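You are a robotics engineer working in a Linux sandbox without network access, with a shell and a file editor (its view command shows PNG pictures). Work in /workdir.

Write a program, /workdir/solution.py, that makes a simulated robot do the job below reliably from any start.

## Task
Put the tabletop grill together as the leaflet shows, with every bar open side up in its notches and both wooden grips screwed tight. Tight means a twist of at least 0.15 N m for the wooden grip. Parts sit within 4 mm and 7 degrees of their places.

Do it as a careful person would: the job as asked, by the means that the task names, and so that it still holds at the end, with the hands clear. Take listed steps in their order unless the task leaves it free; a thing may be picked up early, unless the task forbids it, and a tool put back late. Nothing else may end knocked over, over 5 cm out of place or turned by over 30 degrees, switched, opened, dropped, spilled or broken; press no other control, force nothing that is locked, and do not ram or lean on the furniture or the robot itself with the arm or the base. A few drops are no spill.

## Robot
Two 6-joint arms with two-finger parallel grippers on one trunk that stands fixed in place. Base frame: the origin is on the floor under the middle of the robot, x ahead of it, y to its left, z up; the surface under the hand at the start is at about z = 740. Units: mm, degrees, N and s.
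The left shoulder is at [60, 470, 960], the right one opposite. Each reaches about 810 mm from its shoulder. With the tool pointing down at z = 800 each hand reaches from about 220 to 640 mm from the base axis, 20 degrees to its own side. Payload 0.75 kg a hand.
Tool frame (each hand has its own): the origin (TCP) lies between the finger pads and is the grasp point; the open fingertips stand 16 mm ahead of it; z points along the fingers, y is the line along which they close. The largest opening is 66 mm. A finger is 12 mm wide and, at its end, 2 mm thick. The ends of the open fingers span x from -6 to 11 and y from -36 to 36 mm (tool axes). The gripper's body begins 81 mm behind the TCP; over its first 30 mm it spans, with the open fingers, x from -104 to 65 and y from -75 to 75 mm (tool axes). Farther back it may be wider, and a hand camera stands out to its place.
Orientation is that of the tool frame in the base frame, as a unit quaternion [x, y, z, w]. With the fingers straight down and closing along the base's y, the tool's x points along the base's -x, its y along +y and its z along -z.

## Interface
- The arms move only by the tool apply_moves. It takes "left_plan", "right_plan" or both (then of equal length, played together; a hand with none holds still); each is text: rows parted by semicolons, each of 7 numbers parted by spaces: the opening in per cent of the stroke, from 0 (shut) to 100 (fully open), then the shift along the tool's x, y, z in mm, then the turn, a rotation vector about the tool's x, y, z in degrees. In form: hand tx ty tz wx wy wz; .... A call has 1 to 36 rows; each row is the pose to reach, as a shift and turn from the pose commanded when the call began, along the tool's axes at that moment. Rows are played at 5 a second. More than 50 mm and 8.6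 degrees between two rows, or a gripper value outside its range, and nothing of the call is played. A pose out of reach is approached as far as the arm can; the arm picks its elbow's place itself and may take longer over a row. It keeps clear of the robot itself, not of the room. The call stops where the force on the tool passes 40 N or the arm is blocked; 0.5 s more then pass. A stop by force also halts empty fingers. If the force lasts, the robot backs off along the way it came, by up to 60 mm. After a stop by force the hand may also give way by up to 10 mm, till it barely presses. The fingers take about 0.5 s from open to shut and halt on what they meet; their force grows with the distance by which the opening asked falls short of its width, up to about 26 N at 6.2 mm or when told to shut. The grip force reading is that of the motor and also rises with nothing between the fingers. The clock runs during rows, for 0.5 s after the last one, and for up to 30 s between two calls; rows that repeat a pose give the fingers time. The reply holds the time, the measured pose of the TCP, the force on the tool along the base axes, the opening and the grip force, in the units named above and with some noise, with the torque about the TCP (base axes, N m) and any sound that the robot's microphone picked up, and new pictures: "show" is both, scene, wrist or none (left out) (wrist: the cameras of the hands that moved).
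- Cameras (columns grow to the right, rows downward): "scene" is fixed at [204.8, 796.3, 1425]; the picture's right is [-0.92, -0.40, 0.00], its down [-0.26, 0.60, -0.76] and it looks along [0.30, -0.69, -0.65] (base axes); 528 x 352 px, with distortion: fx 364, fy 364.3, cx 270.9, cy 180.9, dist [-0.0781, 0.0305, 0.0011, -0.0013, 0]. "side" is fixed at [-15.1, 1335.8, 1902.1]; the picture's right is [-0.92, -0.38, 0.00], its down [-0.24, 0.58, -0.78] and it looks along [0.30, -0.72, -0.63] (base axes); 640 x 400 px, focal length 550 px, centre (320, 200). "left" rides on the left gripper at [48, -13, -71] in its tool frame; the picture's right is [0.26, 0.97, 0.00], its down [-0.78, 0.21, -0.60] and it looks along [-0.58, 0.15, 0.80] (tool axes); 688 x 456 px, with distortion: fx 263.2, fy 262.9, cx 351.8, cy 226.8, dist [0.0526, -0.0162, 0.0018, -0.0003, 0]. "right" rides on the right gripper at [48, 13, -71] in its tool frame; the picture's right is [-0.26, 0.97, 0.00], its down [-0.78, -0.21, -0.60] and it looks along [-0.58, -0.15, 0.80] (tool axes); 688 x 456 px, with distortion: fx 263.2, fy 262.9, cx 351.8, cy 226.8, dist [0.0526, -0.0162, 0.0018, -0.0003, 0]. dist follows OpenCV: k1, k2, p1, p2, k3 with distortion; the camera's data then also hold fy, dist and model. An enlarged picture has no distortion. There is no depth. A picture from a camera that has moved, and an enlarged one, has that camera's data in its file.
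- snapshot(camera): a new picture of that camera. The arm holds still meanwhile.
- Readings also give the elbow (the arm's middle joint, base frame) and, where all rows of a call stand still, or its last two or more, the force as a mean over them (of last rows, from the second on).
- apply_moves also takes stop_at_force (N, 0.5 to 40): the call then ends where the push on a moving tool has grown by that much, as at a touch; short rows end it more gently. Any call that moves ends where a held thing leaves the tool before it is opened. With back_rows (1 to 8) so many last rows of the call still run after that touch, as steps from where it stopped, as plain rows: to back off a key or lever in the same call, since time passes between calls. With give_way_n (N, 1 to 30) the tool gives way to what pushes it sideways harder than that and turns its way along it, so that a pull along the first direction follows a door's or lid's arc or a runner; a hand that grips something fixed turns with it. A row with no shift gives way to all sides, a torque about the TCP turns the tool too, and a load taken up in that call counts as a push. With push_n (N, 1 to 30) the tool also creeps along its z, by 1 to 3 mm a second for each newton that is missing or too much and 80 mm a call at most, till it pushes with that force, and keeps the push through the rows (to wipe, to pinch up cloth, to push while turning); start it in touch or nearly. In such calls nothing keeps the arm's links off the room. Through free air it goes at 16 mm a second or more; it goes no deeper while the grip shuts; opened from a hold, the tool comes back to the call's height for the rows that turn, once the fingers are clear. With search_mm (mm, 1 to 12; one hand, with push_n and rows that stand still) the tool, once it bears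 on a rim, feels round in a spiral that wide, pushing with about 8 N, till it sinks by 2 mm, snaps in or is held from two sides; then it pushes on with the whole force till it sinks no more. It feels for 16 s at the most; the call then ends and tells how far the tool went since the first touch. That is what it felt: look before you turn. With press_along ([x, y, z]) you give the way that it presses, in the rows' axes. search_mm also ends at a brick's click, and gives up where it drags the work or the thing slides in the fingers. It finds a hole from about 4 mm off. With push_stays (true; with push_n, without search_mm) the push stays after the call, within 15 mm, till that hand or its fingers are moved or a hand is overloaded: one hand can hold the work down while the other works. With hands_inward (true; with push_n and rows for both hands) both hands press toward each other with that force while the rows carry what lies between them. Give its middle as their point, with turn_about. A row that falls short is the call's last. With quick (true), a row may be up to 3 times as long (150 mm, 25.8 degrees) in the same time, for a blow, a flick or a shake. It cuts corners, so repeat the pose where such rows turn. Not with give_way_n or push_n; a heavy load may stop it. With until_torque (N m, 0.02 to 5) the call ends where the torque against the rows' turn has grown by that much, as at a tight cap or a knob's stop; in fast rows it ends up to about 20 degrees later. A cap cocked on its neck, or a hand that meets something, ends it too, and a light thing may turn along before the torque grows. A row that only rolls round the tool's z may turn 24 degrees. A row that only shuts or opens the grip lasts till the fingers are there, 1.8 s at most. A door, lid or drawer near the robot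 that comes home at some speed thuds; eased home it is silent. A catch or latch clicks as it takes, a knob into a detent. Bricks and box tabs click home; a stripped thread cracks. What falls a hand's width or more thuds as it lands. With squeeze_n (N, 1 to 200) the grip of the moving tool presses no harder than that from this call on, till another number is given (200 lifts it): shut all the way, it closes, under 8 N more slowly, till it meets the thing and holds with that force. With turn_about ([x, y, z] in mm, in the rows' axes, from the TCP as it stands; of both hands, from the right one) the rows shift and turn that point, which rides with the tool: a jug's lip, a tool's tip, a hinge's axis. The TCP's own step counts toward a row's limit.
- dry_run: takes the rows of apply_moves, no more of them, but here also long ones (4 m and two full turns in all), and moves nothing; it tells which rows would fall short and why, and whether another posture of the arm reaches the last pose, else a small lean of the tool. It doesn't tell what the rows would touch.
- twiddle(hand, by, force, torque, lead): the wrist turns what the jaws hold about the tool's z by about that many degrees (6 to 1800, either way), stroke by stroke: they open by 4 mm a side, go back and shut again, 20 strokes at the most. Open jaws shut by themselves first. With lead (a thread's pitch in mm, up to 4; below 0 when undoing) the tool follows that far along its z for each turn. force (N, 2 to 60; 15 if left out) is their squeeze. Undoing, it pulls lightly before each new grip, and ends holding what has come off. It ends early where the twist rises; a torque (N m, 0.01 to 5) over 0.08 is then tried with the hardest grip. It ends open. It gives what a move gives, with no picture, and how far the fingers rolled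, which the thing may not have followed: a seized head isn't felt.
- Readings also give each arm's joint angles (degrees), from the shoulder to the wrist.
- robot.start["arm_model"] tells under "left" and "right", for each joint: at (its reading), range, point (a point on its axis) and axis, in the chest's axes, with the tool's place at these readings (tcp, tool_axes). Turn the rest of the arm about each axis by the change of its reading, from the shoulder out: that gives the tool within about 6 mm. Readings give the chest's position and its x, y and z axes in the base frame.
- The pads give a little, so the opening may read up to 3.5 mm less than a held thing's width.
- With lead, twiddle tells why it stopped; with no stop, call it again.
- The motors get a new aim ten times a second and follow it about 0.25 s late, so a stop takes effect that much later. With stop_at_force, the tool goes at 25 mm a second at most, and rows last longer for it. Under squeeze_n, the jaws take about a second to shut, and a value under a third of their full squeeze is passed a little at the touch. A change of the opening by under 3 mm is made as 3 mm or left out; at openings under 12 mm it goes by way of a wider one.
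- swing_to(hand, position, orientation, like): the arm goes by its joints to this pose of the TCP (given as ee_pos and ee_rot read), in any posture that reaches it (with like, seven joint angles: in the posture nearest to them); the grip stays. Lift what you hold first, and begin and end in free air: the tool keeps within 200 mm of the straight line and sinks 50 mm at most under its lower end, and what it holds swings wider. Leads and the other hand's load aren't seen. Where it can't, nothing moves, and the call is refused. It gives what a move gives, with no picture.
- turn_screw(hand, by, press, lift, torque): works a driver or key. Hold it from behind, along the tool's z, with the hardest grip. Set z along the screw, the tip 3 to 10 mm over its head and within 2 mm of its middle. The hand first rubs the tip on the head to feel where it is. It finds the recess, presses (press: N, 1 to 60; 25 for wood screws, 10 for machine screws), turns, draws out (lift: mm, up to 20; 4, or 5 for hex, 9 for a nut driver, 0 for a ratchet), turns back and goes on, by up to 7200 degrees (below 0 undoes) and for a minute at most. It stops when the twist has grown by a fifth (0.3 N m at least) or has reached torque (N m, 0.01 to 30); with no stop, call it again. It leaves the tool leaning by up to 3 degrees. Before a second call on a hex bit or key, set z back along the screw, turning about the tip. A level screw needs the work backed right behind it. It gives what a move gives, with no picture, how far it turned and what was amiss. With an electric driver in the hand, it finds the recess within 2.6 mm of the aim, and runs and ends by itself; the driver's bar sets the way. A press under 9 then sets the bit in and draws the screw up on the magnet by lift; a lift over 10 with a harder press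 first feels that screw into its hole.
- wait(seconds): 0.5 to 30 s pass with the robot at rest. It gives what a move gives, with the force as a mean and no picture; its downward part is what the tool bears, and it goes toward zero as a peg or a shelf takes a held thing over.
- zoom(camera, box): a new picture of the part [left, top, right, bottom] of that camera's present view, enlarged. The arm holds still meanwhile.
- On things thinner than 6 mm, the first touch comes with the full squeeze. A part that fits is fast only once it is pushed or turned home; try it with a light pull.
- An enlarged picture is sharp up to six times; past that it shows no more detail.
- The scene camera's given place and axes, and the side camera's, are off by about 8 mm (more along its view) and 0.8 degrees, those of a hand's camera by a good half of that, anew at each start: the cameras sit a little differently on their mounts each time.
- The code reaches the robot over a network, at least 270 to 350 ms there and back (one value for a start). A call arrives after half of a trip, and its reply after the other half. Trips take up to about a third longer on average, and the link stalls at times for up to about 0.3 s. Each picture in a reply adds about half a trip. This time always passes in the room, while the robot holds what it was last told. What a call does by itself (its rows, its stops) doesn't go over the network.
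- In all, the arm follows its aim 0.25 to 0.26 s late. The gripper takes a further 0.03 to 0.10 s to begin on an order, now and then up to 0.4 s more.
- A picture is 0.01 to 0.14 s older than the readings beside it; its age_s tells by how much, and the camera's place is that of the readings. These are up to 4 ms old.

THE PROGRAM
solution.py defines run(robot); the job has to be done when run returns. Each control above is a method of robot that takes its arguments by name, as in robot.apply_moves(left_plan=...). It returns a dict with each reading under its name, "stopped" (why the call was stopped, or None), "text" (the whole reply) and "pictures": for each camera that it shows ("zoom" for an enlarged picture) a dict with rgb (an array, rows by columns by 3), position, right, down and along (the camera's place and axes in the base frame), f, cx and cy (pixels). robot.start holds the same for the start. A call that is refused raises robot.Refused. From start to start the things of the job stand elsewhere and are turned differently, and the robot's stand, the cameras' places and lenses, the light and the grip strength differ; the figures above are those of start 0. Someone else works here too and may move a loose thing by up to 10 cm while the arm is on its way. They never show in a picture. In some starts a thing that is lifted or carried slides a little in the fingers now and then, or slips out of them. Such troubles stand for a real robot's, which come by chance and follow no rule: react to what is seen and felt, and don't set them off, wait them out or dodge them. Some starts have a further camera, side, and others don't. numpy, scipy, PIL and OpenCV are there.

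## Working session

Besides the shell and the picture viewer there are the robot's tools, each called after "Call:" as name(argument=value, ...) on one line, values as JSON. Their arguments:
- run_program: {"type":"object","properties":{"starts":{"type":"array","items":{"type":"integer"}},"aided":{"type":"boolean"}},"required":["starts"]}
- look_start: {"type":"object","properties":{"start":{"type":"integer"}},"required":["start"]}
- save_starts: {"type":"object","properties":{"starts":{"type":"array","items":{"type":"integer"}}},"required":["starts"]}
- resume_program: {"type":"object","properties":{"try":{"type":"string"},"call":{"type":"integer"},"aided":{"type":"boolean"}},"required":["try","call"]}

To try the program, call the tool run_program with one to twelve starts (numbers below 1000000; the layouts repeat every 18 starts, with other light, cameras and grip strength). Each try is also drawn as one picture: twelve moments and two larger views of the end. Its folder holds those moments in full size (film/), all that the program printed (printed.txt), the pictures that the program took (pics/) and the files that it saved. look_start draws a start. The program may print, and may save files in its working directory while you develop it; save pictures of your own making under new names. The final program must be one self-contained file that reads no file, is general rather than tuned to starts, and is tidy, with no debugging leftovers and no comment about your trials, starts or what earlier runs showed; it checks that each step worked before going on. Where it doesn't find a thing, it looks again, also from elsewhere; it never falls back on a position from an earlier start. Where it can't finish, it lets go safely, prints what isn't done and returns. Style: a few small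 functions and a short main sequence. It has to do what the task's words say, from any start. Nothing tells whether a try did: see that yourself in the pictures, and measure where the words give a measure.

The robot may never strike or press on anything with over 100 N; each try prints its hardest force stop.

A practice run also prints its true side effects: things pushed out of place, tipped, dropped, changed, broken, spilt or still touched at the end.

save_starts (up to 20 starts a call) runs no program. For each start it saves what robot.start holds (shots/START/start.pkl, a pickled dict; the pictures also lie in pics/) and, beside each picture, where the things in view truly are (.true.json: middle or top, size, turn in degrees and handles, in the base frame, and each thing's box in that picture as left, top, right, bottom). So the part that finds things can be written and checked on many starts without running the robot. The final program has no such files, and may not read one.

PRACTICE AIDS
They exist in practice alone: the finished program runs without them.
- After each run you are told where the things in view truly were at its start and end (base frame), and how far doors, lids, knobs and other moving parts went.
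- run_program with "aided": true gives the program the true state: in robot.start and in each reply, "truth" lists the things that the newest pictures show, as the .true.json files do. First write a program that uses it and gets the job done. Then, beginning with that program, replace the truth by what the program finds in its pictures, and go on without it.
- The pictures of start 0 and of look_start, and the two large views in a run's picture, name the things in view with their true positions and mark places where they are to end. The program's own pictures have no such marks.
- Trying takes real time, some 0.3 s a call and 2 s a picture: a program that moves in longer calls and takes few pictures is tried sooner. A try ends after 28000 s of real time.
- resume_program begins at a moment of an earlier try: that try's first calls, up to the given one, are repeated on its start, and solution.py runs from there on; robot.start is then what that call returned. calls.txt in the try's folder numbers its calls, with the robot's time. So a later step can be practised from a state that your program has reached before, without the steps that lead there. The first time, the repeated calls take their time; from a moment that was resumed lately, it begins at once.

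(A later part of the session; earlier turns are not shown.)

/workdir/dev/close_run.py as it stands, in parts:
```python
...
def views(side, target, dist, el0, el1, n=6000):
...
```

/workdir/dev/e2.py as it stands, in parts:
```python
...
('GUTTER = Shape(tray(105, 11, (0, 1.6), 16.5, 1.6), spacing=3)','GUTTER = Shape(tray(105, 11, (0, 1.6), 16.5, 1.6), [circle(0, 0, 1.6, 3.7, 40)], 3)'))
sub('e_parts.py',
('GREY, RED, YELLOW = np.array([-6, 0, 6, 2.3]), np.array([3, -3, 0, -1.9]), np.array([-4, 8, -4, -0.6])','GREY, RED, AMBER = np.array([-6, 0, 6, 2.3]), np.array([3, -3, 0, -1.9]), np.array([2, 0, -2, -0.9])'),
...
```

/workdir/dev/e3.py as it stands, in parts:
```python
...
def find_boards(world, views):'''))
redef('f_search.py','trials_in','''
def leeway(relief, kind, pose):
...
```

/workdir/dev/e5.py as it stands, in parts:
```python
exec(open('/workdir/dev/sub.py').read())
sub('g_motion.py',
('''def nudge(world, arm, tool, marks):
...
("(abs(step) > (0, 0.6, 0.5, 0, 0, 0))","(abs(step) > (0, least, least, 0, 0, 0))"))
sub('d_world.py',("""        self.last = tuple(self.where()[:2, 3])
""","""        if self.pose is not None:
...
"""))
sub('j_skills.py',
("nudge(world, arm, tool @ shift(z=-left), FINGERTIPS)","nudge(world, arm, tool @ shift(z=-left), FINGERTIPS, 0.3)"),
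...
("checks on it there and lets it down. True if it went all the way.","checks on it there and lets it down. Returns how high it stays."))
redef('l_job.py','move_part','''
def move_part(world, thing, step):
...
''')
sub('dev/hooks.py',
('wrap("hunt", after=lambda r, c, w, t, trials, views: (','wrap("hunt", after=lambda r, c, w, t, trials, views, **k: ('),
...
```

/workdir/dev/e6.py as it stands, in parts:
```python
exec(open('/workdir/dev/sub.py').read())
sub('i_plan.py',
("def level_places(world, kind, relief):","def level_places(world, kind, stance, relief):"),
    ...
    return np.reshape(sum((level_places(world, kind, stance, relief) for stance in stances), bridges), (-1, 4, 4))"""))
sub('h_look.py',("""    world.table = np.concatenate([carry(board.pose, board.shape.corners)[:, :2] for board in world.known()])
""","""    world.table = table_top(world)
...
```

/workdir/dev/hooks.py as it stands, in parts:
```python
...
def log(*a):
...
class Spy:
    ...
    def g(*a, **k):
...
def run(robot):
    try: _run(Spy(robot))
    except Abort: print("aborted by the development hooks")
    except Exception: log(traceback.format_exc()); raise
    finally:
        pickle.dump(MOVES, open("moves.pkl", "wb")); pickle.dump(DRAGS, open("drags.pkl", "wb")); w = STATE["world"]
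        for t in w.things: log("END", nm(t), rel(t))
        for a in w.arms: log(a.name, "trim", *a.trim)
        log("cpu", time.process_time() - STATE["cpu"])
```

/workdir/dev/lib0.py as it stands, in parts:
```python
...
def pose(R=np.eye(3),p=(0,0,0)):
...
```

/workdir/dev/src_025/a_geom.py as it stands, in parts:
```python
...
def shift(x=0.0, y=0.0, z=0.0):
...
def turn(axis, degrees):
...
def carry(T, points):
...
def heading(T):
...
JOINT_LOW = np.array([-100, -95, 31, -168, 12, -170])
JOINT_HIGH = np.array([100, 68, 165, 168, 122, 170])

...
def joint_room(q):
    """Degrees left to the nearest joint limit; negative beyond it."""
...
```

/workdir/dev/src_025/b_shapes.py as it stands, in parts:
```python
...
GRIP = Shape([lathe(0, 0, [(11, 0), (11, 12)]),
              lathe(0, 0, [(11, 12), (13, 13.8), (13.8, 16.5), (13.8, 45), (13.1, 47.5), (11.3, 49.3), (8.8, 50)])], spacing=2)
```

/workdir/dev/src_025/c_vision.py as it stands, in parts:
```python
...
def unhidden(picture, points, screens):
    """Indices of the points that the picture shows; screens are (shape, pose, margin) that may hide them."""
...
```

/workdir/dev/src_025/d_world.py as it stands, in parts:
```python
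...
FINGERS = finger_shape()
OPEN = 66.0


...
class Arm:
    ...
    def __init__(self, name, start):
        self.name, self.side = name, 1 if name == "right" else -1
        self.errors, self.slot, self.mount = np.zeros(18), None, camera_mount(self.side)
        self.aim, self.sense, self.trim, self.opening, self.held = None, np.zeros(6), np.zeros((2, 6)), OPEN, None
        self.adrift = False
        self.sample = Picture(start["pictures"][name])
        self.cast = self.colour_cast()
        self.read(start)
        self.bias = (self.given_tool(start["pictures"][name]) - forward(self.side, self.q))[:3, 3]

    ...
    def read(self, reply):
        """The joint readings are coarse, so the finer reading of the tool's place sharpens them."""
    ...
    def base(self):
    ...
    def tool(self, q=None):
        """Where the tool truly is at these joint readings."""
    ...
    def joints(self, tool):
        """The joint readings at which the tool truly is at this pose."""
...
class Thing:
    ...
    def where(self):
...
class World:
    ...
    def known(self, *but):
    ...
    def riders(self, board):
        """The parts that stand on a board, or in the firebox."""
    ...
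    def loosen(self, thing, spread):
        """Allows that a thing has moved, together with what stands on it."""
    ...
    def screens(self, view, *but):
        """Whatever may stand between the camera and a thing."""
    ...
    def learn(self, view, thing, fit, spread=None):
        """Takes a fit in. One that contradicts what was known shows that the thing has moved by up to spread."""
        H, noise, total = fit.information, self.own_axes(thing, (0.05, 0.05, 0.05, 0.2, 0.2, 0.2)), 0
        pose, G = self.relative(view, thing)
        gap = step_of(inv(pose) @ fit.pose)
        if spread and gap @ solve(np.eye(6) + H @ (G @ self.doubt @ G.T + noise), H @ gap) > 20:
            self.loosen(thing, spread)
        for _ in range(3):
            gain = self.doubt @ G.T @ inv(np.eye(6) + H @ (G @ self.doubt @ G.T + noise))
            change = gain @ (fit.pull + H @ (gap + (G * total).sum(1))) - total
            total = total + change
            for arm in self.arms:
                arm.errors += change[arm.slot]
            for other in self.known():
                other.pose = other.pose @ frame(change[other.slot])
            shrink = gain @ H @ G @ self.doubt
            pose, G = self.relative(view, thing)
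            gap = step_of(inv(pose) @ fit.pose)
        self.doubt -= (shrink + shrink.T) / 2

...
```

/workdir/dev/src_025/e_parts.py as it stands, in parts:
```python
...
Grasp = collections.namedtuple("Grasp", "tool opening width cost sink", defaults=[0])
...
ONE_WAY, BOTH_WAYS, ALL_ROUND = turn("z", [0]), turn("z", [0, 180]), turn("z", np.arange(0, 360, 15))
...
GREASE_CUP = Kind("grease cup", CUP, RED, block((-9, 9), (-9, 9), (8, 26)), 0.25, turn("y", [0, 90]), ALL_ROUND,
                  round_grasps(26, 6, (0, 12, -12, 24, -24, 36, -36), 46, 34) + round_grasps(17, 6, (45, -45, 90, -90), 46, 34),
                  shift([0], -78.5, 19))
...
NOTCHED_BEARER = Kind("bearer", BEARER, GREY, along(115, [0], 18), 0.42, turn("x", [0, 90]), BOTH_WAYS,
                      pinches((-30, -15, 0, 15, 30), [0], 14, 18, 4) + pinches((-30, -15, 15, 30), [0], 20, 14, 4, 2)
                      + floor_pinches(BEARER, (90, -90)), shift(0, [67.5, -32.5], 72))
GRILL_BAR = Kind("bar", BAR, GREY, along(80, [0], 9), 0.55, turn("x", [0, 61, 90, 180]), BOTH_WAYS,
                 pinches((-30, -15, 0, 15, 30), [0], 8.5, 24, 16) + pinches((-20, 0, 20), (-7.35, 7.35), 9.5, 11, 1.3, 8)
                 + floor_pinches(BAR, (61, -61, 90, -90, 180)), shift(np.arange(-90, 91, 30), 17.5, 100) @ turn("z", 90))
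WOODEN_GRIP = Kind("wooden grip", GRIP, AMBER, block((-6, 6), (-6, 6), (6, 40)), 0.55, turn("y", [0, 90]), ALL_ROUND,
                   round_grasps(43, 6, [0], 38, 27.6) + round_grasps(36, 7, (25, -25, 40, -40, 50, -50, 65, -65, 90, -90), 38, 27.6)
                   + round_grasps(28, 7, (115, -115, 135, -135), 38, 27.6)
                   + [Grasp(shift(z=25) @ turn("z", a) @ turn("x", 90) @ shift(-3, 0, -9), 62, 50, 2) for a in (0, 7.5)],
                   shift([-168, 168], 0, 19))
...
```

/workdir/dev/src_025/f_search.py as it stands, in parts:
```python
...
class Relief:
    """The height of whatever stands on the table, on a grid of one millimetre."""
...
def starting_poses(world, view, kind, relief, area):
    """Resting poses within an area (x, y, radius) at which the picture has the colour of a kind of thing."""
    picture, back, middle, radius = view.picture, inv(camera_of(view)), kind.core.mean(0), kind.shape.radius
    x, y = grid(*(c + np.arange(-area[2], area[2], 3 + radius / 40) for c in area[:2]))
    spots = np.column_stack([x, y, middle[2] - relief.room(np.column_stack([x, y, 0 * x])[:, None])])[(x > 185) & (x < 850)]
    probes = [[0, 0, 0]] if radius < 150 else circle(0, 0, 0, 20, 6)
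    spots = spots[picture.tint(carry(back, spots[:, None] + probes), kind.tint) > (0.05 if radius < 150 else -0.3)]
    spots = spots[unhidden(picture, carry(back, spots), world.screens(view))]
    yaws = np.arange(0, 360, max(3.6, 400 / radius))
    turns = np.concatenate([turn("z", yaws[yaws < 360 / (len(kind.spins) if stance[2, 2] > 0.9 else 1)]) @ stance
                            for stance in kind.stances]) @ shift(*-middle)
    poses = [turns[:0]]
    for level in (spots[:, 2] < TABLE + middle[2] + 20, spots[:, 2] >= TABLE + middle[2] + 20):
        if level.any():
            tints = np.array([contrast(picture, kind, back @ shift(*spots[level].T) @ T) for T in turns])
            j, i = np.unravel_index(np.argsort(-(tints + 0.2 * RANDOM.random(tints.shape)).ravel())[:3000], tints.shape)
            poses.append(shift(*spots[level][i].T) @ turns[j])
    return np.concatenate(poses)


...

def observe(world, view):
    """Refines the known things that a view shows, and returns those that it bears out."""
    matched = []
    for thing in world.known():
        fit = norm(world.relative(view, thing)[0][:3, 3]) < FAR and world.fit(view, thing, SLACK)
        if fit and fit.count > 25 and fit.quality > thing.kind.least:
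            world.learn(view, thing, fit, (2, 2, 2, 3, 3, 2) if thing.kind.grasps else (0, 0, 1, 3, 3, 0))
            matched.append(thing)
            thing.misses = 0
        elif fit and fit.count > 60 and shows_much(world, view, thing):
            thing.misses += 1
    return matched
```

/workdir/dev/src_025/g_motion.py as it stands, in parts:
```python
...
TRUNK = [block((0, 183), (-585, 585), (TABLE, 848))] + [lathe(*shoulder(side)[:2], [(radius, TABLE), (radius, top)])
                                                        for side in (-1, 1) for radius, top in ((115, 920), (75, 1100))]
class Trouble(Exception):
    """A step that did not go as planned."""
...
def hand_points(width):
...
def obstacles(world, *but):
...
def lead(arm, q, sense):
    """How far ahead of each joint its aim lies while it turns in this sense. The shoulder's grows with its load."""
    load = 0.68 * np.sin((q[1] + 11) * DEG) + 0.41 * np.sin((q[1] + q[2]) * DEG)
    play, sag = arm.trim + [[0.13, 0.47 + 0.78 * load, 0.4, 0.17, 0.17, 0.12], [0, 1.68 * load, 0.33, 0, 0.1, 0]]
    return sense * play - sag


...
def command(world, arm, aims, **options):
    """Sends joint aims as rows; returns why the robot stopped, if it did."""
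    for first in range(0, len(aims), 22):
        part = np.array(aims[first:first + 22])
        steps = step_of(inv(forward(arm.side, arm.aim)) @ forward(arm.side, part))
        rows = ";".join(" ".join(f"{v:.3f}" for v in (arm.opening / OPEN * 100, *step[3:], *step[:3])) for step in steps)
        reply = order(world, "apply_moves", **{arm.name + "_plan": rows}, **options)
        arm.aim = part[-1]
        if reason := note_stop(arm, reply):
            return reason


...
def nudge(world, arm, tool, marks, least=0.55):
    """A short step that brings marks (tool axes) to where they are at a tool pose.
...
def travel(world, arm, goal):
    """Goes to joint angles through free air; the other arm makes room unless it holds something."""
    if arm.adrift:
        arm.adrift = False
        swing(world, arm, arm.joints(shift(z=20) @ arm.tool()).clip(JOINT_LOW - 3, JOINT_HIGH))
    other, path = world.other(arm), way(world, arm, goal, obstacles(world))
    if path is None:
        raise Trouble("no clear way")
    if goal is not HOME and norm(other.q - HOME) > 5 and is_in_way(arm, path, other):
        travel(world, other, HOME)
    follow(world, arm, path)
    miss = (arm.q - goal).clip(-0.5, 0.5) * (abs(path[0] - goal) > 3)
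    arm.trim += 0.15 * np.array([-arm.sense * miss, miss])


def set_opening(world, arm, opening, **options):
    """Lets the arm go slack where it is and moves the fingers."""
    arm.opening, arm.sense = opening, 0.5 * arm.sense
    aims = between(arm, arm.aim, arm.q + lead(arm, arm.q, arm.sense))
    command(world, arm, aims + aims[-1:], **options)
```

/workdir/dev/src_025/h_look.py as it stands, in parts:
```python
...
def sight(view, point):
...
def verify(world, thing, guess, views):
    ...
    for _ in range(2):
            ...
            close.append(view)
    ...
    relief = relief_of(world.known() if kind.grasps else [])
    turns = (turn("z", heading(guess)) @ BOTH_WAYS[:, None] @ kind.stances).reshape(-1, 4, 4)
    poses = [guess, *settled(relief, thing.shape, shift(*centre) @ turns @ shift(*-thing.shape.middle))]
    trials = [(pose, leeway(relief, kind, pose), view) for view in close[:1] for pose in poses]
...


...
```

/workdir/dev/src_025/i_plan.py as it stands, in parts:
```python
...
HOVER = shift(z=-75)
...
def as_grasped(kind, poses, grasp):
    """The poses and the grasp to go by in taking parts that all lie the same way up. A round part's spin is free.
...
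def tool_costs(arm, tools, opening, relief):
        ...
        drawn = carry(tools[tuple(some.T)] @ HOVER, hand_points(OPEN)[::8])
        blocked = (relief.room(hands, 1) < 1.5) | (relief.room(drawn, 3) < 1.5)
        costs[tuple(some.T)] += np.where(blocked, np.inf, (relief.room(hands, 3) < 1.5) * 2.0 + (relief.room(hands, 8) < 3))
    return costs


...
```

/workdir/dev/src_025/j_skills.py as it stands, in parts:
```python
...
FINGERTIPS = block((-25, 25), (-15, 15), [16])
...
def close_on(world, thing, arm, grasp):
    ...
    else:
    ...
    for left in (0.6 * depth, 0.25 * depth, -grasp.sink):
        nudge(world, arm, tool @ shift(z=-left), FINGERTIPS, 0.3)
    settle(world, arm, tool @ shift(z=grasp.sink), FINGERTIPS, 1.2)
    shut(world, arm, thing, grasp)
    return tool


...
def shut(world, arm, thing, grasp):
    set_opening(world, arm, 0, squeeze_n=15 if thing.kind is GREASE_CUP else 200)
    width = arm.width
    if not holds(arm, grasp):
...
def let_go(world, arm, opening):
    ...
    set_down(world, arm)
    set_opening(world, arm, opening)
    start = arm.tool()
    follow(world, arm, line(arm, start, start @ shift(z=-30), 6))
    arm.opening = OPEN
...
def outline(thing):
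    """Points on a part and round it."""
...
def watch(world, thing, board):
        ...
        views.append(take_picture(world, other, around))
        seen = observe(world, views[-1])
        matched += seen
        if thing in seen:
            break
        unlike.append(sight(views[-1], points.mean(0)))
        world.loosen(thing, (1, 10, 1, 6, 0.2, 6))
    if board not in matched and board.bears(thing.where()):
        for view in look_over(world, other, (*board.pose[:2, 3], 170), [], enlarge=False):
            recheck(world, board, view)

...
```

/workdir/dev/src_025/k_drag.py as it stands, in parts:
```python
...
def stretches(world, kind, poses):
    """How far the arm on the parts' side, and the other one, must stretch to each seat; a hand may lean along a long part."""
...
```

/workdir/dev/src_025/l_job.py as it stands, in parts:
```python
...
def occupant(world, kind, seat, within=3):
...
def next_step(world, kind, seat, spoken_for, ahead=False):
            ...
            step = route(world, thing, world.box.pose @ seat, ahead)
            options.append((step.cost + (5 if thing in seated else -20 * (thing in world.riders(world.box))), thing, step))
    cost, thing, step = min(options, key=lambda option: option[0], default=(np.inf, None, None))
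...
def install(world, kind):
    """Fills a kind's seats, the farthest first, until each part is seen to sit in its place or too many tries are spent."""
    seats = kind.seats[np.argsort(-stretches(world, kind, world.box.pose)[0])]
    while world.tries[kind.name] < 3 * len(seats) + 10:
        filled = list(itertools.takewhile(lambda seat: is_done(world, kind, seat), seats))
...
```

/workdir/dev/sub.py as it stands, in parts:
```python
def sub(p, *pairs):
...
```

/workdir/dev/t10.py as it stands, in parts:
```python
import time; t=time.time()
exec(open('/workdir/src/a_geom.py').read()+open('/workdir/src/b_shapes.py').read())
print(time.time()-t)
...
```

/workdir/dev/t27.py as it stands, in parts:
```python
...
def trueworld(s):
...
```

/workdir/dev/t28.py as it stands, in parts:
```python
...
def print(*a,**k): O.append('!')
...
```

```bash
cd /workdir/dev && cat > t58.py <<'E'
exec(open('t27.py').read().split("if __name__=='__main__':\n    ims")[0])
w=trueworld(3); g=[t for t in w.things if t.kind is WOODEN_GRIP and t.pose[2,2]<.5][0]; base=g.pose
print(base.round(2))
for t in w.things:
    if t.kind in (WOODEN_GRIP,GREASE_CUP) and t is not g: t.pose=None
arm=w.arms[1]
for dx,dz,dyaw in ((0,0,0),(4.5,0,0),(4.5,0,7),(4.5,-1,7),(8,0,0)):
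    c=carry(base,GRIP.middle[None])[0]
    g.pose=shift(dx,0,dz)@shift(*c)@turn('z',dyaw)@shift(*-c)@base
    relief=obstacles(w,g); print('---',dx,dz,dyaw)
    for k,grasp in enumerate(WOODEN_GRIP.grasps):
        poses,gr=as_grasped(WOODEN_GRIP,g.pose[None],grasp)
        tools=(poses[:,None]@WOODEN_GRIP.spins@gr.tool)[0]
        ok=tools[:,2,2]<-.55
        if not ok.any(): continue
        tools=tools[ok]; q=arm.joints(tools); ql=arm.joints(shift(z=30)@tools); qd=arm.joints(tools@HOVER)
        room=np.min([joint_room(q),joint_room(ql)+3,joint_room(qd)+3],0)
        h=relief.room(carry(tools,hand_points(gr.opening)),1)
        for j in range(len(tools)):
            if room[j]>-8 and h[j]>-6: print(k,tools[j,:3,2].round(2),'room %.1f hand %.1f'%(room[j],h[j]),q[j].round(0))
E
python3 t58.py
```

```text
[[   0.     -0.98    0.19  719.23]
 [   0.      0.19    0.98 -300.54]
 [  -1.      0.      0.    754.  ]
 [   0.      0.      0.      1.  ]]
--- 0 0 0
5 [ 0.07 -0.67 -0.74] room -6.6 hand -0.3 [ 28.  75.  27. -39.  95. 137.]
7 [-0.08 -0.41 -0.91] room -3.9 hand 5.1 [ 23.  72.  27. -21.  95. 125.]
7 [-0.31 -0.37 -0.88] room -4.3 hand -0.0 [ 21.  72.  27. -14. 105. 118.]
7 [-0.53 -0.33 -0.78] room -5.6 hand -4.2 [ 19.  74.  27.  -9. 116. 112.]
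7 [ 0.15 -0.46 -0.88] room -4.5 hand -0.0 [ 25.  73.  27. -29.  85. 133.]
8 [ 0.15 -0.46 -0.88] room -4.7 hand 0.8 [ 26.  73.  27. -29.  85. -46.]
8 [-0.08 -0.41 -0.91] room -4.1 hand 6.0 [ 23.  72.  27. -21.  95. -55.]
8 [-0.31 -0.37 -0.88] room -4.5 hand 0.8 [ 21.  73.  27. -14. 105. -62.]
9 [ 0. -0. -1.] room -3.5 hand 7.0 [ 17.  70.  27.  -0.  82. 118.]
9 [-0.25  0.05 -0.97] room -3.5 hand 1.8 [ 15.  71.  27.   7.  95. 116.]
9 [-0.49  0.1  -0.87] room -4.6 hand -2.6 [ 13.  73.  27.  12. 107. 115.]
9 [-0.69  0.13 -0.71] room -6.8 hand -5.8 [ 12.  75.  27.  19. 119. 116.]
9 [ 0.49 -0.1  -0.87] room -5.1 hand -2.6 [ 21.  73.  27. -19.  55. 130.]
9 [ 0.25 -0.05 -0.97] room -3.5 hand 1.8 [ 19.  71.  27.  -8.  69. 122.]
10 [ 0.49 -0.1  -0.87] room -5.1 hand -2.6 [ 22.  73.  27. -19.  55. -49.]
10 [ 0.25 -0.05 -0.97] room -3.5 hand 1.8 [ 20.  71.  27.  -8.  69. -57.]
10 [ 0.  0. -1.] room -3.5 hand 7.0 [ 17.  70.  27.  -0.  82. -62.]
10 [-0.25  0.05 -0.97] room -3.5 hand 1.8 [ 15.  71.  27.   7.  95. -64.]
10 [-0.49  0.1  -0.87] room -4.5 hand -2.6 [ 14.  73.  27.  13. 107. -64.]
10 [-0.69  0.13 -0.71] room -6.7 hand -5.8 [ 12.  75.  27.  19. 119. -64.]
11 [ 0.08  0.41 -0.91] room -4.3 hand 4.7 [  9.  72.  27.  25.  73. 105.]
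11 [-0.15  0.46 -0.88] room -4.7 hand 0.8 [  8.  73.  27.  29.  86. 109.]
11 [-0.36  0.5  -0.78] room -6.0 hand -3.5 [  7.  74.  27.  33.  98. 114.]
11 [ 0.31  0.37 -0.88] room -5.0 hand -0.3 [ 11.  73.  27.  21.  58. 101.]
12 [ 0.31  0.37 -0.88] room -4.8 hand -0.9 [ 12.  73.  27.  21.  58. -78.]
12 [ 0.08  0.41 -0.91] room -4.1 hand 4.0 [ 10.  72.  27.  24.  73. -75.]
12 [-0.15  0.46 -0.88] room -4.5 hand -0.0 [  8.  73.  27.  29.  86. -71.]
12 [-0.36  0.5  -0.78] room -5.9 hand -4.2 [  7.  74.  27.  33.  98. -66.]
14 [ 0.13  0.69 -0.71] room -7.8 hand 1.0 [  5.  76.  27.  47.  70. -88.]
14 [-0.04  0.73 -0.68] room -7.9 hand -0.3 [  4.  76.  27.  48.  81. -79.]
15 [ 0.69 -0.13 -0.71] room 3.4 hand -0.4 [ 23.  65.  51. -46.  33.  67.]
15 [ 0.49 -0.1  -0.87] room -5.0 hand 4.9 [ 21.  73.  27. -19.  55.  39.]
15 [ 0.25 -0.05 -0.97] room -3.5 hand 5.7 [18. 71. 27. -8. 69. 31.]
15 [ 0.  0. -1.] room -3.5 hand 7.0 [16. 70. 27. -0. 82. 27.]
15 [-0.25  0.05 -0.97] room -3.5 hand 6.2 [14. 71. 27.  6. 95. 25.]
15 [-0.49  0.1  -0.87] room -4.7 hand 5.9 [ 13.  73.  27.  12. 107.  25.]
15 [-0.69  0.13 -0.71] room -6.9 hand 6.2 [ 12.  75.  27.  18. 119.  25.]
16 [ 0.6  -0.12 -0.79] room 0.4 hand 4.8 [ 22.  68.  41. -30.  42.  50.]
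16 [ 0.38 -0.07 -0.92] room -3.8 hand 5.2 [ 20.  72.  27. -13.  62.  35.]
16 [ 0.13 -0.02 -0.99] room -3.5 hand 6.3 [17. 71. 27. -4. 75. 29.]
16 [-0.13  0.02 -0.99] room -3.5 hand 6.5 [15. 71. 27.  3. 89. 26.]
16 [-0.38  0.07 -0.92] room -3.8 hand 6.0 [ 13.  72.  27.   9. 101.  25.]
16 [-0.6   0.12 -0.79] room -5.7 hand 6.0 [ 12.  74.  27.  15. 113.  25.]
--- 4.5 0 0
5 [ 0.07 -0.67 -0.74] room -6.6 hand -0.3 [ 28.  75.  27. -39.  95. 137.]
7 [-0.08 -0.41 -0.91] room -3.9 hand 5.1 [ 23.  72.  27. -21.  95. 125.]
7 [-0.31 -0.37 -0.88] room -4.3 hand -0.0 [ 21.  72.  27. -14. 105. 118.]
7 [-0.53 -0.33 -0.78] room -5.6 hand -4.2 [ 19.  74.  27.  -9. 116. 112.]
7 [ 0.36 -0.5  -0.78] room -6.2 hand -4.2 [ 27.  74.  27. -39.  75. 144.]
7 [ 0.15 -0.46 -0.88] room -4.5 hand -0.0 [ 25.  73.  27. -29.  85. 133.]
8 [ 0.36 -0.5  -0.78] room -6.4 hand -4.5 [ 28.  74.  27. -39.  76. -35.]
8 [ 0.15 -0.46 -0.88] room -4.7 hand 0.8 [ 25.  73.  27. -29.  85. -46.]
8 [-0.08 -0.41 -0.91] room -4.1 hand 6.0 [ 23.  72.  27. -21.  95. -55.]
8 [-0.31 -0.37 -0.88] room -4.5 hand 0.8 [ 21.  72.  27. -14. 105. -62.]
9 [ 0. -0. -1.] room -3.5 hand 7.0 [ 17.  70.  27.  -0.  82. 118.]
9 [-0.25  0.05 -0.97] room -3.5 hand 1.8 [ 15.  71.  27.   7.  95. 116.]
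9 [-0.49  0.1  -0.87] room -4.5 hand -2.6 [ 13.  73.  27.  12. 107. 115.]
9 [-0.69  0.13 -0.71] room -6.7 hand -5.8 [ 12.  75.  27.  18. 119. 116.]
9 [ 0.69 -0.13 -0.71] room 1.2 hand -5.8 [ 24.  67.  47. -44.  35. 155.]
9 [ 0.49 -0.1  -0.87] room -5.1 hand -2.6 [ 21.  73.  27. -19.  55. 130.]
9 [ 0.25 -0.05 -0.97] room -3.5 hand 1.8 [ 19.  71.  27.  -8.  69. 122.]
10 [ 0.69 -0.13 -0.71] room 0.2 hand -5.8 [ 24.  68.  45. -44.  36. -26.]
10 [ 0.49 -0.1  -0.87] room -5.1 hand -2.6 [ 22.  73.  27. -19.  55. -50.]
10 [ 0.25 -0.05 -0.97] room -3.5 hand 1.8 [ 19.  71.  27.  -8.  69. -57.]
10 [ 0.  0. -1.] room -3.5 hand 7.0 [ 17.  70.  27.  -0.  82. -62.]
10 [-0.25  0.05 -0.97] room -3.5 hand 1.8 [ 15.  71.  27.   7.  95. -64.]
11 [ 0.08  0.41 -0.91] room -4.3 hand 6.0 [  9.  72.  27.  25.  73. 105.]
11 [-0.15  0.46 -0.88] room -4.7 hand 0.8 [  8.  73.  27.  29.  86. 109.]
11 [-0.36  0.5  -0.78] room -6.0 hand -3.5 [  7.  74.  27.  33.  98. 114.]
11 [ 0.53  0.33 -0.78] room 3.1 hand -3.5 [13. 65. 48. 22. 32. 92.]
11 [ 0.31  0.37 -0.88] room -5.0 hand 0.8 [ 11.  73.  27.  21.  58. 101.]
12 [ 0.53  0.33 -0.78] room 3.0 hand -4.2 [ 13.  65.  47.  22.  33. -87.]
12 [ 0.31  0.37 -0.88] room -4.8 hand -0.0 [ 11.  73.  27.  21.  58. -79.]
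12 [ 0.08  0.41 -0.91] room -4.1 hand 5.1 [ 10.  72.  27.  24.  73. -75.]
12 [-0.15  0.46 -0.88] room -4.5 hand -0.0 [  8.  73.  27.  29.  86. -71.]
12 [-0.36  0.5  -0.78] room -5.8 hand -4.2 [  7.  74.  27.  33.  98. -66.]
14 [ 0.13  0.69 -0.71] room -7.7 hand 4.1 [  5.  76.  27.  47.  70. -88.]
14 [-0.04  0.73 -0.68] room -7.9 hand -0.3 [  4.  76.  27.  48.  81. -79.]
15 [ 0.69 -0.13 -0.71] room 2.3 hand -0.4 [ 23.  66.  49. -45.  34.  65.]
15 [ 0.49 -0.1  -0.87] room -5.0 hand 4.9 [ 21.  73.  27. -19.  55.  39.]
15 [ 0.25 -0.05 -0.97] room -3.5 hand 5.7 [18. 71. 27. -8. 68. 31.]
15 [ 0.  0. -1.] room -3.5 hand 7.0 [16. 70. 27. -0. 82. 27.]
15 [-0.25  0.05 -0.97] room -3.5 hand 6.2 [14. 71. 27.  6. 95. 25.]
15 [-0.49  0.1  -0.87] room -4.7 hand 5.9 [ 13.  73.  27.  12. 107.  24.]
15 [-0.69  0.13 -0.71] room -6.9 hand 6.2 [ 11.  75.  27.  18. 119.  25.]
16 [ 0.6  -0.12 -0.79] room -1.2 hand 4.8 [ 22.  69.  38. -29.  43.  49.]
16 [ 0.38 -0.07 -0.92] room -3.8 hand 5.2 [ 19.  72.  27. -13.  62.  35.]
16 [ 0.13 -0.02 -0.99] room -3.5 hand 6.3 [17. 71. 27. -4. 75. 29.]
16 [-0.13  0.02 -0.99] room -3.5 hand 6.5 [15. 71. 27.  3. 89. 26.]
16 [-0.38  0.07 -0.92] room -3.8 hand 6.0 [ 13.  72.  27.   9. 101.  25.]
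16 [-0.6   0.12 -0.79] room -5.7 hand 6.0 [ 12.  74.  27.  15. 113.  25.]
--- 4.5 0 7
5 [-0.04 -0.64 -0.77] room -6.1 hand 4.8 [ 26.  74.  27. -34. 100. 121.]
5 [-0.24 -0.63 -0.74] room -6.3 hand -5.7 [ 25.  74.  27. -30. 109. 111.]
5 [ 0.15 -0.66 -0.74] room -6.7 hand -0.3 [ 28.  75.  27. -41.  91. 132.]
6 [ 0.15 -0.66 -0.74] room -6.9 hand 0.9 [ 28.  75.  27. -40.  91. -48.]
6 [-0.04 -0.64 -0.77] room -6.3 hand 6.1 [ 27.  74.  27. -34.  99. -59.]
6 [-0.24 -0.63 -0.74] room -6.6 hand 0.0 [ 25.  75.  27. -29. 109. -68.]
7 [-0.03 -0.42 -0.91] room -3.9 hand 5.1 [ 23.  72.  27. -22.  92. 119.]
7 [-0.26 -0.41 -0.88] room -4.3 hand -0.0 [ 22.  72.  27. -17. 104. 112.]
7 [ 0.42 -0.45 -0.78] room -6.3 hand -4.2 [ 27.  74.  27. -39.  71. 139.]
7 [ 0.2  -0.44 -0.88] room -4.5 hand -0.0 [ 25.  73.  27. -29.  81. 127.]
8 [ 0.2  -0.44 -0.88] room -4.7 hand 0.8 [ 25.  73.  27. -29.  81. -52.]
8 [-0.03 -0.42 -0.91] room -4.1 hand 6.0 [ 24.  72.  27. -22.  92. -61.]
8 [-0.26 -0.41 -0.88] room -4.5 hand 0.8 [ 22.  73.  27. -17. 104. -68.]
9 [ 0. -0. -1.] room -3.5 hand 7.0 [ 17.  70.  27.  -0.  82. 111.]
9 [-0.26  0.02 -0.97] room -3.5 hand 1.8 [ 15.  71.  27.   5.  96. 109.]
9 [-0.5   0.03 -0.87] room -4.5 hand -2.6 [ 14.  73.  27.   9. 108. 109.]
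9 [-0.71  0.05 -0.71] room -6.7 hand -5.8 [ 13.  75.  27.  14. 121. 110.]
9 [ 0.71 -0.05 -0.71] room 3.9 hand -5.8 [ 22.  64.  53. -42.  28. 148.]
9 [ 0.5  -0.03 -0.87] room -5.1 hand -2.6 [ 20.  73.  27. -15.  53. 121.]
9 [ 0.26 -0.02 -0.97] room -3.5 hand 1.8 [ 18.  71.  27.  -6.  68. 114.]
10 [ 0.71 -0.05 -0.71] room 3.2 hand -5.8 [ 23.  65.  51. -42.  28. -32.]
10 [ 0.5  -0.03 -0.87] room -5.1 hand -2.6 [ 21.  73.  27. -15.  53. -59.]
10 [ 0.26 -0.02 -0.97] room -3.5 hand 1.8 [ 19.  71.  27.  -6.  68. -65.]
10 [ 0.  0. -1.] room -3.5 hand 7.0 [ 17.  70.  27.   0.  82. -69.]
10 [-0.26  0.02 -0.97] room -3.5 hand 1.8 [ 16.  71.  27.   5.  96. -70.]
11 [ 0.03  0.42 -0.91] room -4.3 hand 6.0 [ 9. 72. 27. 25. 76. 98.]
11 [-0.2   0.44 -0.88] room -4.7 hand 0.8 [  8.  73.  27.  28.  89. 103.]
11 [-0.42  0.45 -0.78] room -6.0 hand -3.5 [  8.  74.  27.  31. 101. 108.]
11 [ 0.48  0.39 -0.78] room 1.2 hand -3.5 [11. 67. 44. 28. 38. 81.]
11 [ 0.26  0.41 -0.88] room -5.0 hand 0.8 [10. 73. 27. 24. 61. 93.]
12 [ 0.48  0.39 -0.78] room 1.3 hand -4.2 [ 12.  67.  44.  28.  38. -98.]
12 [ 0.26  0.41 -0.88] room -4.7 hand -0.0 [ 11.  73.  27.  24.  61. -87.]
12 [ 0.03  0.42 -0.91] room -4.0 hand 5.1 [ 10.  72.  27.  25.  76. -82.]
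12 [-0.2   0.44 -0.88] room -4.5 hand -0.0 [  9.  72.  27.  28.  89. -77.]
12 [-0.42  0.45 -0.78] room -5.8 hand -4.2 [  8.  74.  27.  31. 101. -71.]
13 [ 0.05  0.71 -0.71] room -8.0 hand 6.2 [ 4. 76. 27. 46. 75. 86.]
14 [ 0.05  0.71 -0.71] room -7.6 hand 4.8 [  5.  76.  27.  46.  75. -93.]
14 [-0.13  0.72 -0.68] room -7.7 hand -0.3 [  4.  76.  27.  47.  86. -83.]
15 [ 0.71 -0.05 -0.71] room 4.6 hand 4.8 [ 21.  63.  54. -42.  27.  57.]
15 [ 0.5  -0.03 -0.87] room -5.0 hand 4.9 [ 20.  73.  27. -15.  53.  30.]
15 [ 0.26 -0.02 -0.97] room -3.5 hand 5.7 [18. 71. 27. -6. 68. 23.]
15 [ 0.  0. -1.] room -3.5 hand 7.0 [16. 70. 27.  0. 82. 20.]
15 [-0.26  0.02 -0.97] room -3.5 hand 6.2 [15. 71. 27.  5. 96. 19.]
15 [-0.5   0.03 -0.87] room -4.6 hand 5.9 [ 14.  73.  27.   9. 108.  18.]
15 [-0.71  0.05 -0.71] room -6.9 hand 6.2 [ 13.  75.  27.  14. 121.  19.]
16 [ 0.79 -0.06 -0.61] room 5.6 hand 2.7 [ 22.  62.  61. -70.  22.  86.]
16 [ 0.61 -0.04 -0.79] room 1.4 hand 4.8 [ 20.  67.  44. -24.  38.  40.]
16 [ 0.38 -0.03 -0.92] room -3.8 hand 5.2 [ 19.  72.  27. -10.  60.  26.]
16 [ 0.13 -0.01 -0.99] room -3.5 hand 6.3 [17. 71. 27. -3. 75. 21.]
16 [-0.13  0.01 -0.99] room -3.5 hand 6.5 [15. 71. 27.  2. 89. 19.]
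16 [-0.38  0.03 -0.92] room -3.8 hand 6.0 [ 14.  72.  27.   7. 102.  18.]
16 [-0.61  0.04 -0.79] room -5.7 hand 6.0 [ 13.  74.  27.  11. 115.  18.]
--- 4.5 -1 7
5 [-0.04 -0.64 -0.77] room -6.1 hand 3.8 [ 26.  74.  27. -34.  99. 121.]
5 [ 0.15 -0.66 -0.74] room -6.7 hand -1.3 [ 28.  75.  27. -41.  91. 132.]
6 [ 0.15 -0.66 -0.74] room -7.0 hand -0.1 [ 28.  75.  27. -40.  91. -48.]
6 [-0.04 -0.64 -0.77] room -6.4 hand 5.1 [ 27.  74.  27. -34.  99. -59.]
6 [-0.24 -0.63 -0.74] room -6.6 hand -1.0 [ 25.  75.  27. -29. 109. -68.]
7 [-0.03 -0.42 -0.91] room -4.0 hand 4.1 [ 23.  72.  27. -22.  92. 119.]
7 [-0.26 -0.41 -0.88] room -4.4 hand -1.0 [ 22.  72.  27. -17. 104. 112.]
7 [ 0.42 -0.45 -0.78] room -6.4 hand -5.2 [ 27.  74.  27. -39.  71. 139.]
7 [ 0.2  -0.44 -0.88] room -4.6 hand -1.0 [ 25.  73.  27. -29.  81. 127.]
8 [ 0.2  -0.44 -0.88] room -4.8 hand -0.2 [ 25.  73.  27. -29.  81. -52.]
8 [-0.03 -0.42 -0.91] room -4.2 hand 5.0 [ 24.  72.  27. -22.  92. -61.]
8 [-0.26 -0.41 -0.88] room -4.6 hand -0.2 [ 22.  73.  27. -17. 104. -68.]
9 [ 0. -0. -1.] room -3.5 hand 6.0 [ 17.  71.  27.  -0.  82. 111.]
9 [-0.26  0.02 -0.97] room -3.5 hand 0.8 [ 15.  71.  27.   5.  96. 109.]
9 [-0.5   0.03 -0.87] room -4.6 hand -3.6 [ 14.  73.  27.   9. 108. 109.]
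9 [ 0.5  -0.03 -0.87] room -5.2 hand -3.6 [ 20.  73.  27. -15.  53. 121.]
9 [ 0.26 -0.02 -0.97] room -3.5 hand 0.8 [ 18.  71.  27.  -6.  68. 114.]
10 [ 0.5  -0.03 -0.87] room -5.2 hand -3.6 [ 21.  73.  27. -15.  53. -59.]
10 [ 0.26 -0.02 -0.97] room -3.5 hand 0.8 [ 19.  71.  27.  -6.  68. -65.]
10 [ 0.  0. -1.] room -3.5 hand 6.0 [ 17.  71.  27.   0.  82. -69.]
10 [-0.26  0.02 -0.97] room -3.5 hand 0.8 [ 16.  71.  27.   5.  96. -70.]
11 [ 0.03  0.42 -0.91] room -4.4 hand 5.0 [ 9. 72. 27. 25. 76. 98.]
11 [-0.2   0.44 -0.88] room -4.8 hand -0.2 [  8.  73.  27.  28.  89. 103.]
11 [-0.42  0.45 -0.78] room -6.0 hand -4.5 [  8.  74.  27.  31. 101. 108.]
11 [ 0.48  0.39 -0.78] room 1.0 hand -4.5 [11. 67. 44. 28. 38. 81.]
11 [ 0.26  0.41 -0.88] room -5.1 hand -0.2 [10. 73. 27. 24. 61. 93.]
12 [ 0.48  0.39 -0.78] room 1.2 hand -5.2 [ 12.  67.  44.  28.  38. -98.]
12 [ 0.26  0.41 -0.88] room -4.8 hand -1.0 [ 11.  73.  27.  24.  61. -87.]
12 [ 0.03  0.42 -0.91] room -4.1 hand 4.1 [ 10.  72.  27.  25.  76. -82.]
12 [-0.2   0.44 -0.88] room -4.6 hand -1.0 [  9.  73.  27.  28.  89. -77.]
12 [-0.42  0.45 -0.78] room -5.9 hand -5.2 [  8.  74.  27.  31. 101. -71.]
14 [ 0.05  0.71 -0.71] room -7.7 hand 3.8 [  5.  76.  27.  46.  75. -94.]
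14 [-0.13  0.72 -0.68] room -7.8 hand -1.3 [  4.  76.  27.  47.  86. -83.]
15 [ 0.71 -0.05 -0.71] room 4.4 hand 3.8 [ 21.  64.  54. -42.  27.  57.]
15 [ 0.5  -0.03 -0.87] room -5.1 hand 3.9 [ 20.  73.  27. -15.  52.  30.]
15 [ 0.26 -0.02 -0.97] room -3.5 hand 4.7 [18. 71. 27. -6. 68. 23.]
15 [ 0.  0. -1.] room -3.5 hand 6.0 [16. 71. 27.  0. 82. 20.]
15 [-0.26  0.02 -0.97] room -3.5 hand 5.2 [15. 71. 27.  5. 96. 19.]
15 [-0.5   0.03 -0.87] room -4.7 hand 4.9 [ 14.  73.  27.   9. 108.  18.]
15 [-0.71  0.05 -0.71] room -6.9 hand 5.2 [ 13.  75.  27.  14. 121.  19.]
16 [ 0.79 -0.06 -0.61] room 5.5 hand 1.7 [ 22.  63.  60. -71.  22.  86.]
16 [ 0.61 -0.04 -0.79] room 1.3 hand 3.8 [ 20.  67.  43. -24.  37.  40.]
16 [ 0.38 -0.03 -0.92] room -3.9 hand 4.2 [ 19.  72.  27. -10.  60.  26.]
16 [ 0.13 -0.01 -0.99] room -3.5 hand 5.3 [17. 71. 27. -3. 75. 21.]
16 [-0.13  0.01 -0.99] room -3.5 hand 5.5 [15. 71. 27.  2. 89. 19.]
16 [-0.38  0.03 -0.92] room -3.9 hand 5.0 [ 14.  72.  27.   7. 102.  18.]
16 [-0.61  0.04 -0.79] room -5.7 hand 5.0 [ 13.  74.  27.  11. 115.  18.]
--- 8 0 0
7 [-0.08 -0.41 -0.91] room -3.9 hand 5.1 [ 23.  72.  27. -21.  95. 125.]
7 [-0.31 -0.37 -0.88] room -4.3 hand -0.0 [ 21.  72.  27. -14. 105. 118.]
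7 [-0.53 -0.33 -0.78] room -5.6 hand -4.2 [ 19.  74.  27.  -9. 116. 112.]
7 [ 0.36 -0.5  -0.78] room -6.2 hand -4.2 [ 27.  74.  27. -39.  75. 144.]
7 [ 0.15 -0.46 -0.88] room -4.5 hand -0.0 [ 25.  73.  27. -29.  85. 133.]
8 [ 0.36 -0.5  -0.78] room -6.4 hand -3.5 [ 28.  74.  27. -39.  75. -35.]
8 [ 0.15 -0.46 -0.88] room -4.7 hand 0.8 [ 25.  73.  27. -29.  85. -46.]
8 [-0.08 -0.41 -0.91] room -4.1 hand 6.0 [ 23.  72.  27. -21.  95. -55.]
9 [ 0. -0. -1.] room -3.5 hand 7.0 [ 17.  70.  27.  -0.  82. 118.]
9 [-0.25  0.05 -0.97] room -3.5 hand 1.8 [ 15.  71.  27.   6.  95. 116.]
9 [-0.49  0.1  -0.87] room -4.5 hand -2.6 [ 13.  73.  27.  12. 107. 115.]
9 [-0.69  0.13 -0.71] room -6.7 hand -5.8 [ 12.  75.  27.  18. 119. 116.]
9 [ 0.69 -0.13 -0.71] room 0.2 hand -5.8 [ 24.  68.  45. -43.  36. 153.]
9 [ 0.49 -0.1  -0.87] room -5.1 hand -2.6 [ 21.  73.  27. -19.  55. 130.]
9 [ 0.25 -0.05 -0.97] room -3.5 hand 1.8 [ 19.  71.  27.  -8.  69. 122.]
10 [ 0.69 -0.13 -0.71] room -0.8 hand -5.8 [ 24.  69.  43. -43.  37. -27.]
10 [ 0.49 -0.1  -0.87] room -5.1 hand -2.6 [ 22.  73.  27. -19.  55. -50.]
10 [ 0.25 -0.05 -0.97] room -3.5 hand 1.8 [ 19.  71.  27.  -8.  69. -58.]
10 [ 0.  0. -1.] room -3.5 hand 7.0 [ 17.  70.  27.  -0.  82. -62.]
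10 [-0.25  0.05 -0.97] room -3.5 hand 1.8 [ 15.  71.  27.   7.  95. -64.]
11 [ 0.08  0.41 -0.91] room -4.3 hand 6.0 [  9.  72.  27.  25.  73. 104.]
11 [-0.15  0.46 -0.88] room -4.7 hand 0.8 [  8.  73.  27.  28.  86. 109.]
11 [-0.36  0.5  -0.78] room -6.0 hand -3.5 [  7.  74.  27.  33.  98. 114.]
11 [ 0.53  0.33 -0.78] room 2.1 hand -3.5 [13. 66. 46. 22. 34. 92.]
11 [ 0.31  0.37 -0.88] room -5.0 hand 0.8 [ 11.  73.  27.  21.  58. 101.]
12 [ 0.53  0.33 -0.78] room 2.0 hand -4.2 [ 13.  66.  45.  21.  34. -87.]
12 [ 0.31  0.37 -0.88] room -4.8 hand -0.0 [ 11.  73.  27.  21.  58. -79.]
12 [ 0.08  0.41 -0.91] room -4.1 hand 5.1 [ 10.  72.  27.  24.  73. -75.]
12 [-0.15  0.46 -0.88] room -4.5 hand -0.0 [  8.  72.  27.  29.  86. -71.]
12 [-0.36  0.5  -0.78] room -5.8 hand -4.2 [  7.  74.  27.  33.  98. -66.]
14 [ 0.13  0.69 -0.71] room -7.7 hand 4.8 [  5.  76.  27.  47.  70. -88.]
14 [-0.04  0.73 -0.68] room -7.8 hand -0.3 [  4.  76.  27.  48.  81. -79.]
15 [ 0.69 -0.13 -0.71] room 1.3 hand -0.4 [ 23.  67.  47. -44.  35.  63.]
15 [ 0.49 -0.1  -0.87] room -4.9 hand 4.9 [ 20.  73.  27. -19.  55.  39.]
15 [ 0.25 -0.05 -0.97] room -3.5 hand 5.7 [18. 71. 27. -8. 68. 31.]
15 [ 0.  0. -1.] room -3.5 hand 7.0 [16. 70. 27. -0. 82. 27.]
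15 [-0.25  0.05 -0.97] room -3.5 hand 6.2 [14. 71. 27.  6. 95. 25.]
15 [-0.49  0.1  -0.87] room -4.6 hand 5.9 [ 13.  73.  27.  12. 107.  24.]
15 [-0.69  0.13 -0.71] room -6.9 hand 6.2 [ 11.  75.  27.  18. 119.  25.]
16 [ 0.6  -0.12 -0.79] room -2.5 hand 4.8 [ 22.  71.  35. -28.  45.  47.]
16 [ 0.38 -0.07 -0.92] room -3.8 hand 5.2 [ 19.  72.  27. -13.  62.  34.]
16 [ 0.13 -0.02 -0.99] room -3.5 hand 6.3 [17. 71. 27. -4. 75. 29.]
16 [-0.13  0.02 -0.99] room -3.5 hand 6.5 [15. 71. 27.  3. 89. 26.]
16 [-0.38  0.07 -0.92] room -3.8 hand 6.0 [ 13.  72.  27.   9. 101.  24.]
16 [-0.6   0.12 -0.79] room -5.7 hand 6.0 [ 12.  74.  27.  15. 113.  25.]
```

```bash
cd /workdir && cat > /tmp/p1.py <<'E'
exec(open('/workdir/dev/sub.py').read())
sub('d_world.py',
 ("np.zeros(6), np.zeros((2, 6)), OPEN, None\n        self.adrift = False", "np.zeros(6), np.zeros(6), OPEN, None\n        self.adrift, self.squeeze = False, FULL_SQUEEZE"),
 ("OPEN = 66.0\n", "OPEN, FULL_SQUEEZE = 66.0, 200\n"))
sub('g_motion.py',
 ("""    play, sag = arm.trim + [[0.13, 0.47 + 0.78 * load, 0.4, 0.17, 0.17, 0.12], [0, 1.68 * load, 0.33, 0, 0.1, 0]]
    return sense * play - sag
""", """    play, sag = np.array([[0.13, 0.47 + 0.78 * load, 0.38, 0.17, 0.19, 0.13], [0, 1.68 * load, 0.33, 0, 0.1, 0]])
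    return sense * play - sag - arm.trim
"""),
 ("""    miss = (arm.q - goal).clip(-0.5, 0.5) * (abs(path[0] - goal) > 3)
    arm.trim += 0.15 * np.array([-arm.sense * miss, miss])
""", """    arm.trim += 0.1 * (arm.q - goal).clip(-0.5, 0.5) * (abs(path[0] - goal) > 3)
"""),
 ("""**{arm.name + "_plan": rows}, **options)""", """squeeze_n=arm.squeeze, **{arm.name + "_plan": rows}, **options)"""),
 ("def set_opening(world, arm, opening, **options):", "def set_opening(world, arm, opening):"),
 ("command(world, arm, aims + aims[-1:], **options)\n", "command(world, arm, aims + aims[-1:])\n"))
sub('j_skills.py',
 ("""    set_opening(world, arm, 0, squeeze_n=15 if thing.kind is GREASE_CUP else 200)
""", """    arm.squeeze = 15 if thing.kind is GREASE_CUP else FULL_SQUEEZE
    set_opening(world, arm, 0)
"""),
 ("""    set_opening(world, arm, opening)
    start = arm.tool()
""", """    set_opening(world, arm, opening)
    start, arm.squeeze = arm.tool(), FULL_SQUEEZE
"""),
 ("""        nudge(world, arm, tool @ shift(z=-left), FINGERTIPS, 0.3)
""", """        nudge(world, arm, tool @ shift(z=-left), FINGERTIPS, 0.3)
        if (inv(arm.tool()) @ tool)[2, 3] > max(0, left) + 6.5:
            raise Trouble(f"the fingers have met something over the {thing.kind.name}")
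"""),
 ("""    for _ in range(3):
        points, around = outline(thing)
""", """    for again in range(3):
        points, around = outline(thing)
"""),
 ("""        seen = observe(world, views[-1])
        matched += seen
        if thing in seen:
            break
        unlike.append(sight(views[-1], points.mean(0)))
        world.loosen(thing, (1, 10, 1, 6, 0.2, 6))
""", """        seen = observe(world, views[-1])
        matched += seen
        if thing in seen:
            break
        unlike.append(sight(views[-1], points.mean(0)))
        world.loosen(thing, (1, 10, 1, 6, 0.2, 6))
        if all([observe(world, view, [thing]) for view in (views[0], views[-1])]):
            break
"""),
 ("    for again in range(3):\n        points, around", "    for _ in range(3):\n        points, around"))
sub('f_search.py',
 ('''def observe(world, view):
    """Refines the known things that a view shows, and returns those that it bears out."""
    matched = []
    for thing in world.known():
''','''def observe(world, view, things=None):
    """Refines the known things that a view shows, and returns those that it bears out."""
    matched = []
    for thing in things or world.known():
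'''),
 ("""    spots = spots[unhidden(picture, carry(back, spots), world.screens(view))]
""","""    spots = spots[unhidden(picture, carry(back, spots), world.screens(view))]
    if kind.grasps:
        spots = spots[Relief(TRUNK + world.barriers).room(spots[:, None]) > 0]
"""))
sub('a_geom.py', ("[100, 68, 165,", "[100, 69, 165,"))
sub('e_parts.py', ("""[Grasp(shift(z=25) @ turn("z", a) @ turn("x", 90) @ shift(-3, 0, -9), 62, 50, 2) for a in (0, 7.5)]""",
 """[Grasp(shift(z=25) @ turn("z", a) @ turn("x", 90) @ shift(-3, 0, -9 - a / 4), 62, 50, 2) for a in (0, 5, 10)]"""))
sub('i_plan.py', ("""        blocked = (relief.room(hands, 1) < 1.5) | (relief.room(drawn, 3) < 1.5)
        costs[tuple(some.T)] += np.where(blocked, np.inf, (relief.room(hands, 3) < 1.5) * 2.0 + (relief.room(hands, 8) < 3))
""","""        snug = relief.room(hands, 1)
        cramped = 25.0 * (snug < 1.5) + 2 * (relief.room(hands, 3) < 1.5) + (relief.room(hands, 8) < 3)
        costs[tuple(some.T)] += np.where((snug < -0.5) | (relief.room(drawn, 3) < 1.5), np.inf, cramped)
"""))
sub('l_job.py', ("-20 * (thing in world.riders(world.box))", "-100 * (thing in world.riders(world.box))"),
 ("""    seats = kind.seats[np.argsort(-stretches(world, kind, world.box.pose)[0])]
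""","""    if kind is GRILL_BAR and not all(occupant(world, NOTCHED_BEARER, seat, 6) for seat in NOTCHED_BEARER.seats):
        return
    seats = kind.seats[np.argsort(-stretches(world, kind, world.box.pose)[0])]
"""))
sub('h_look.py', ("""    turns = (turn("z", heading(guess)) @ BOTH_WAYS[:, None] @ kind.stances).reshape(-1, 4, 4)
""","""    stances = turn("x", np.arange(0, 181, 30)) if len(kind.stances) > 2 else kind.stances
    turns = (turn("z", heading(guess)) @ BOTH_WAYS[:, None] @ stances).reshape(-1, 4, 4)
"""))
sub('dev/hooks.py', ('log(a.name, "trim", *a.trim)','log(a.name, "trim", a.trim)'))
E
python3 /tmp/p1.py && dev/mk.sh dev/hooks.py && dev/lg.sh 025_start72 536 560 230 | grep -v " move \|nudge\|text " | cut -c1-220
```

```text
2073 solution.py
[ 536  1085] STOPPED apply_moves stopped in row 4 (right hand): the held thing left the tool; the commanded pose is now the measured one
[ 536  1085] TROUBLE stopped in row 4 (right hand): the held thing left the tool; the commanded pose is now the measured one
[ 539  1090] FIND gutter5 (np.float64(381.4311822013764), np.float64(57.57666303994019))
[ 542  1094]   see 542 left f462 firebox0:640/0.74/0.6 board1:58/0.83/0.1 pan3:409/0.94/0.2 cup4:50/0.82/0.0 bearer7:58/0.75/0.3
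[ 542  1094]   hunt gutter5 1 lost
[ 542  1094]   hunt gutter5 3 lost
[ 546  1105]   see 546 left f473 firebox0:871/0.74/0.9 board1:173/0.84/0.1 pan3:399/0.67/0.2 cup4:124/0.86/0.0 bearer7!:206/0.35/0.8 bar9:168/0.79/0.1
[ 546  1105]   hunt gutter5 1 lost
[ 546  1105]   hunt gutter5 3 lost
[ 549  1114]   see 549 left f466 firebox0:805/0.77/0.5 rack2:40/0.70/0.2 pan3:357/0.87/0.1 cup4:124/0.87/0.1 bar9:41/0.80/0.1
[ 549  1114]   hunt gutter5 1 lost
[ 549  1114]   hunt gutter5 3 lost
[ 552  1122]   see 552 left f413 firebox0:445/0.81/0.9 pan3:323/0.97/0.1 cup4:46/0.84/0.0
[ 552  1122]   hunt gutter5 1 lost
[ 552  1122]   hunt gutter5 3 lost
[ 556  1131]   see 556 right f454 firebox0:610/0.81/1.8 board1!:174/0.38/0.5 pan3:160/0.81/0.1 bearer6:153/0.89/0.7 bearer7:132/0.49/0.3 grip16:92/0.81/0.4
[ 556  1131]   hunt gutter5 1 lost
[ 556  1131]   hunt gutter5 3 c=[ 183.6 -135.3  751. ] yaw=89.3 tilt=89.7
[ 556  1131] VERIFY gutter5 [ 175.4  -135.16  750.97] 0.01
[ 559  1138]   see 559 right f433 firebox0:362/0.81/1.4 board1!:77/0.08/0.2 cup4:124/0.78/0.2 bearer6!:45/0.40/0.2 bearer7:99/0.49/0.1 grip16!:32/0.50/0.1
```

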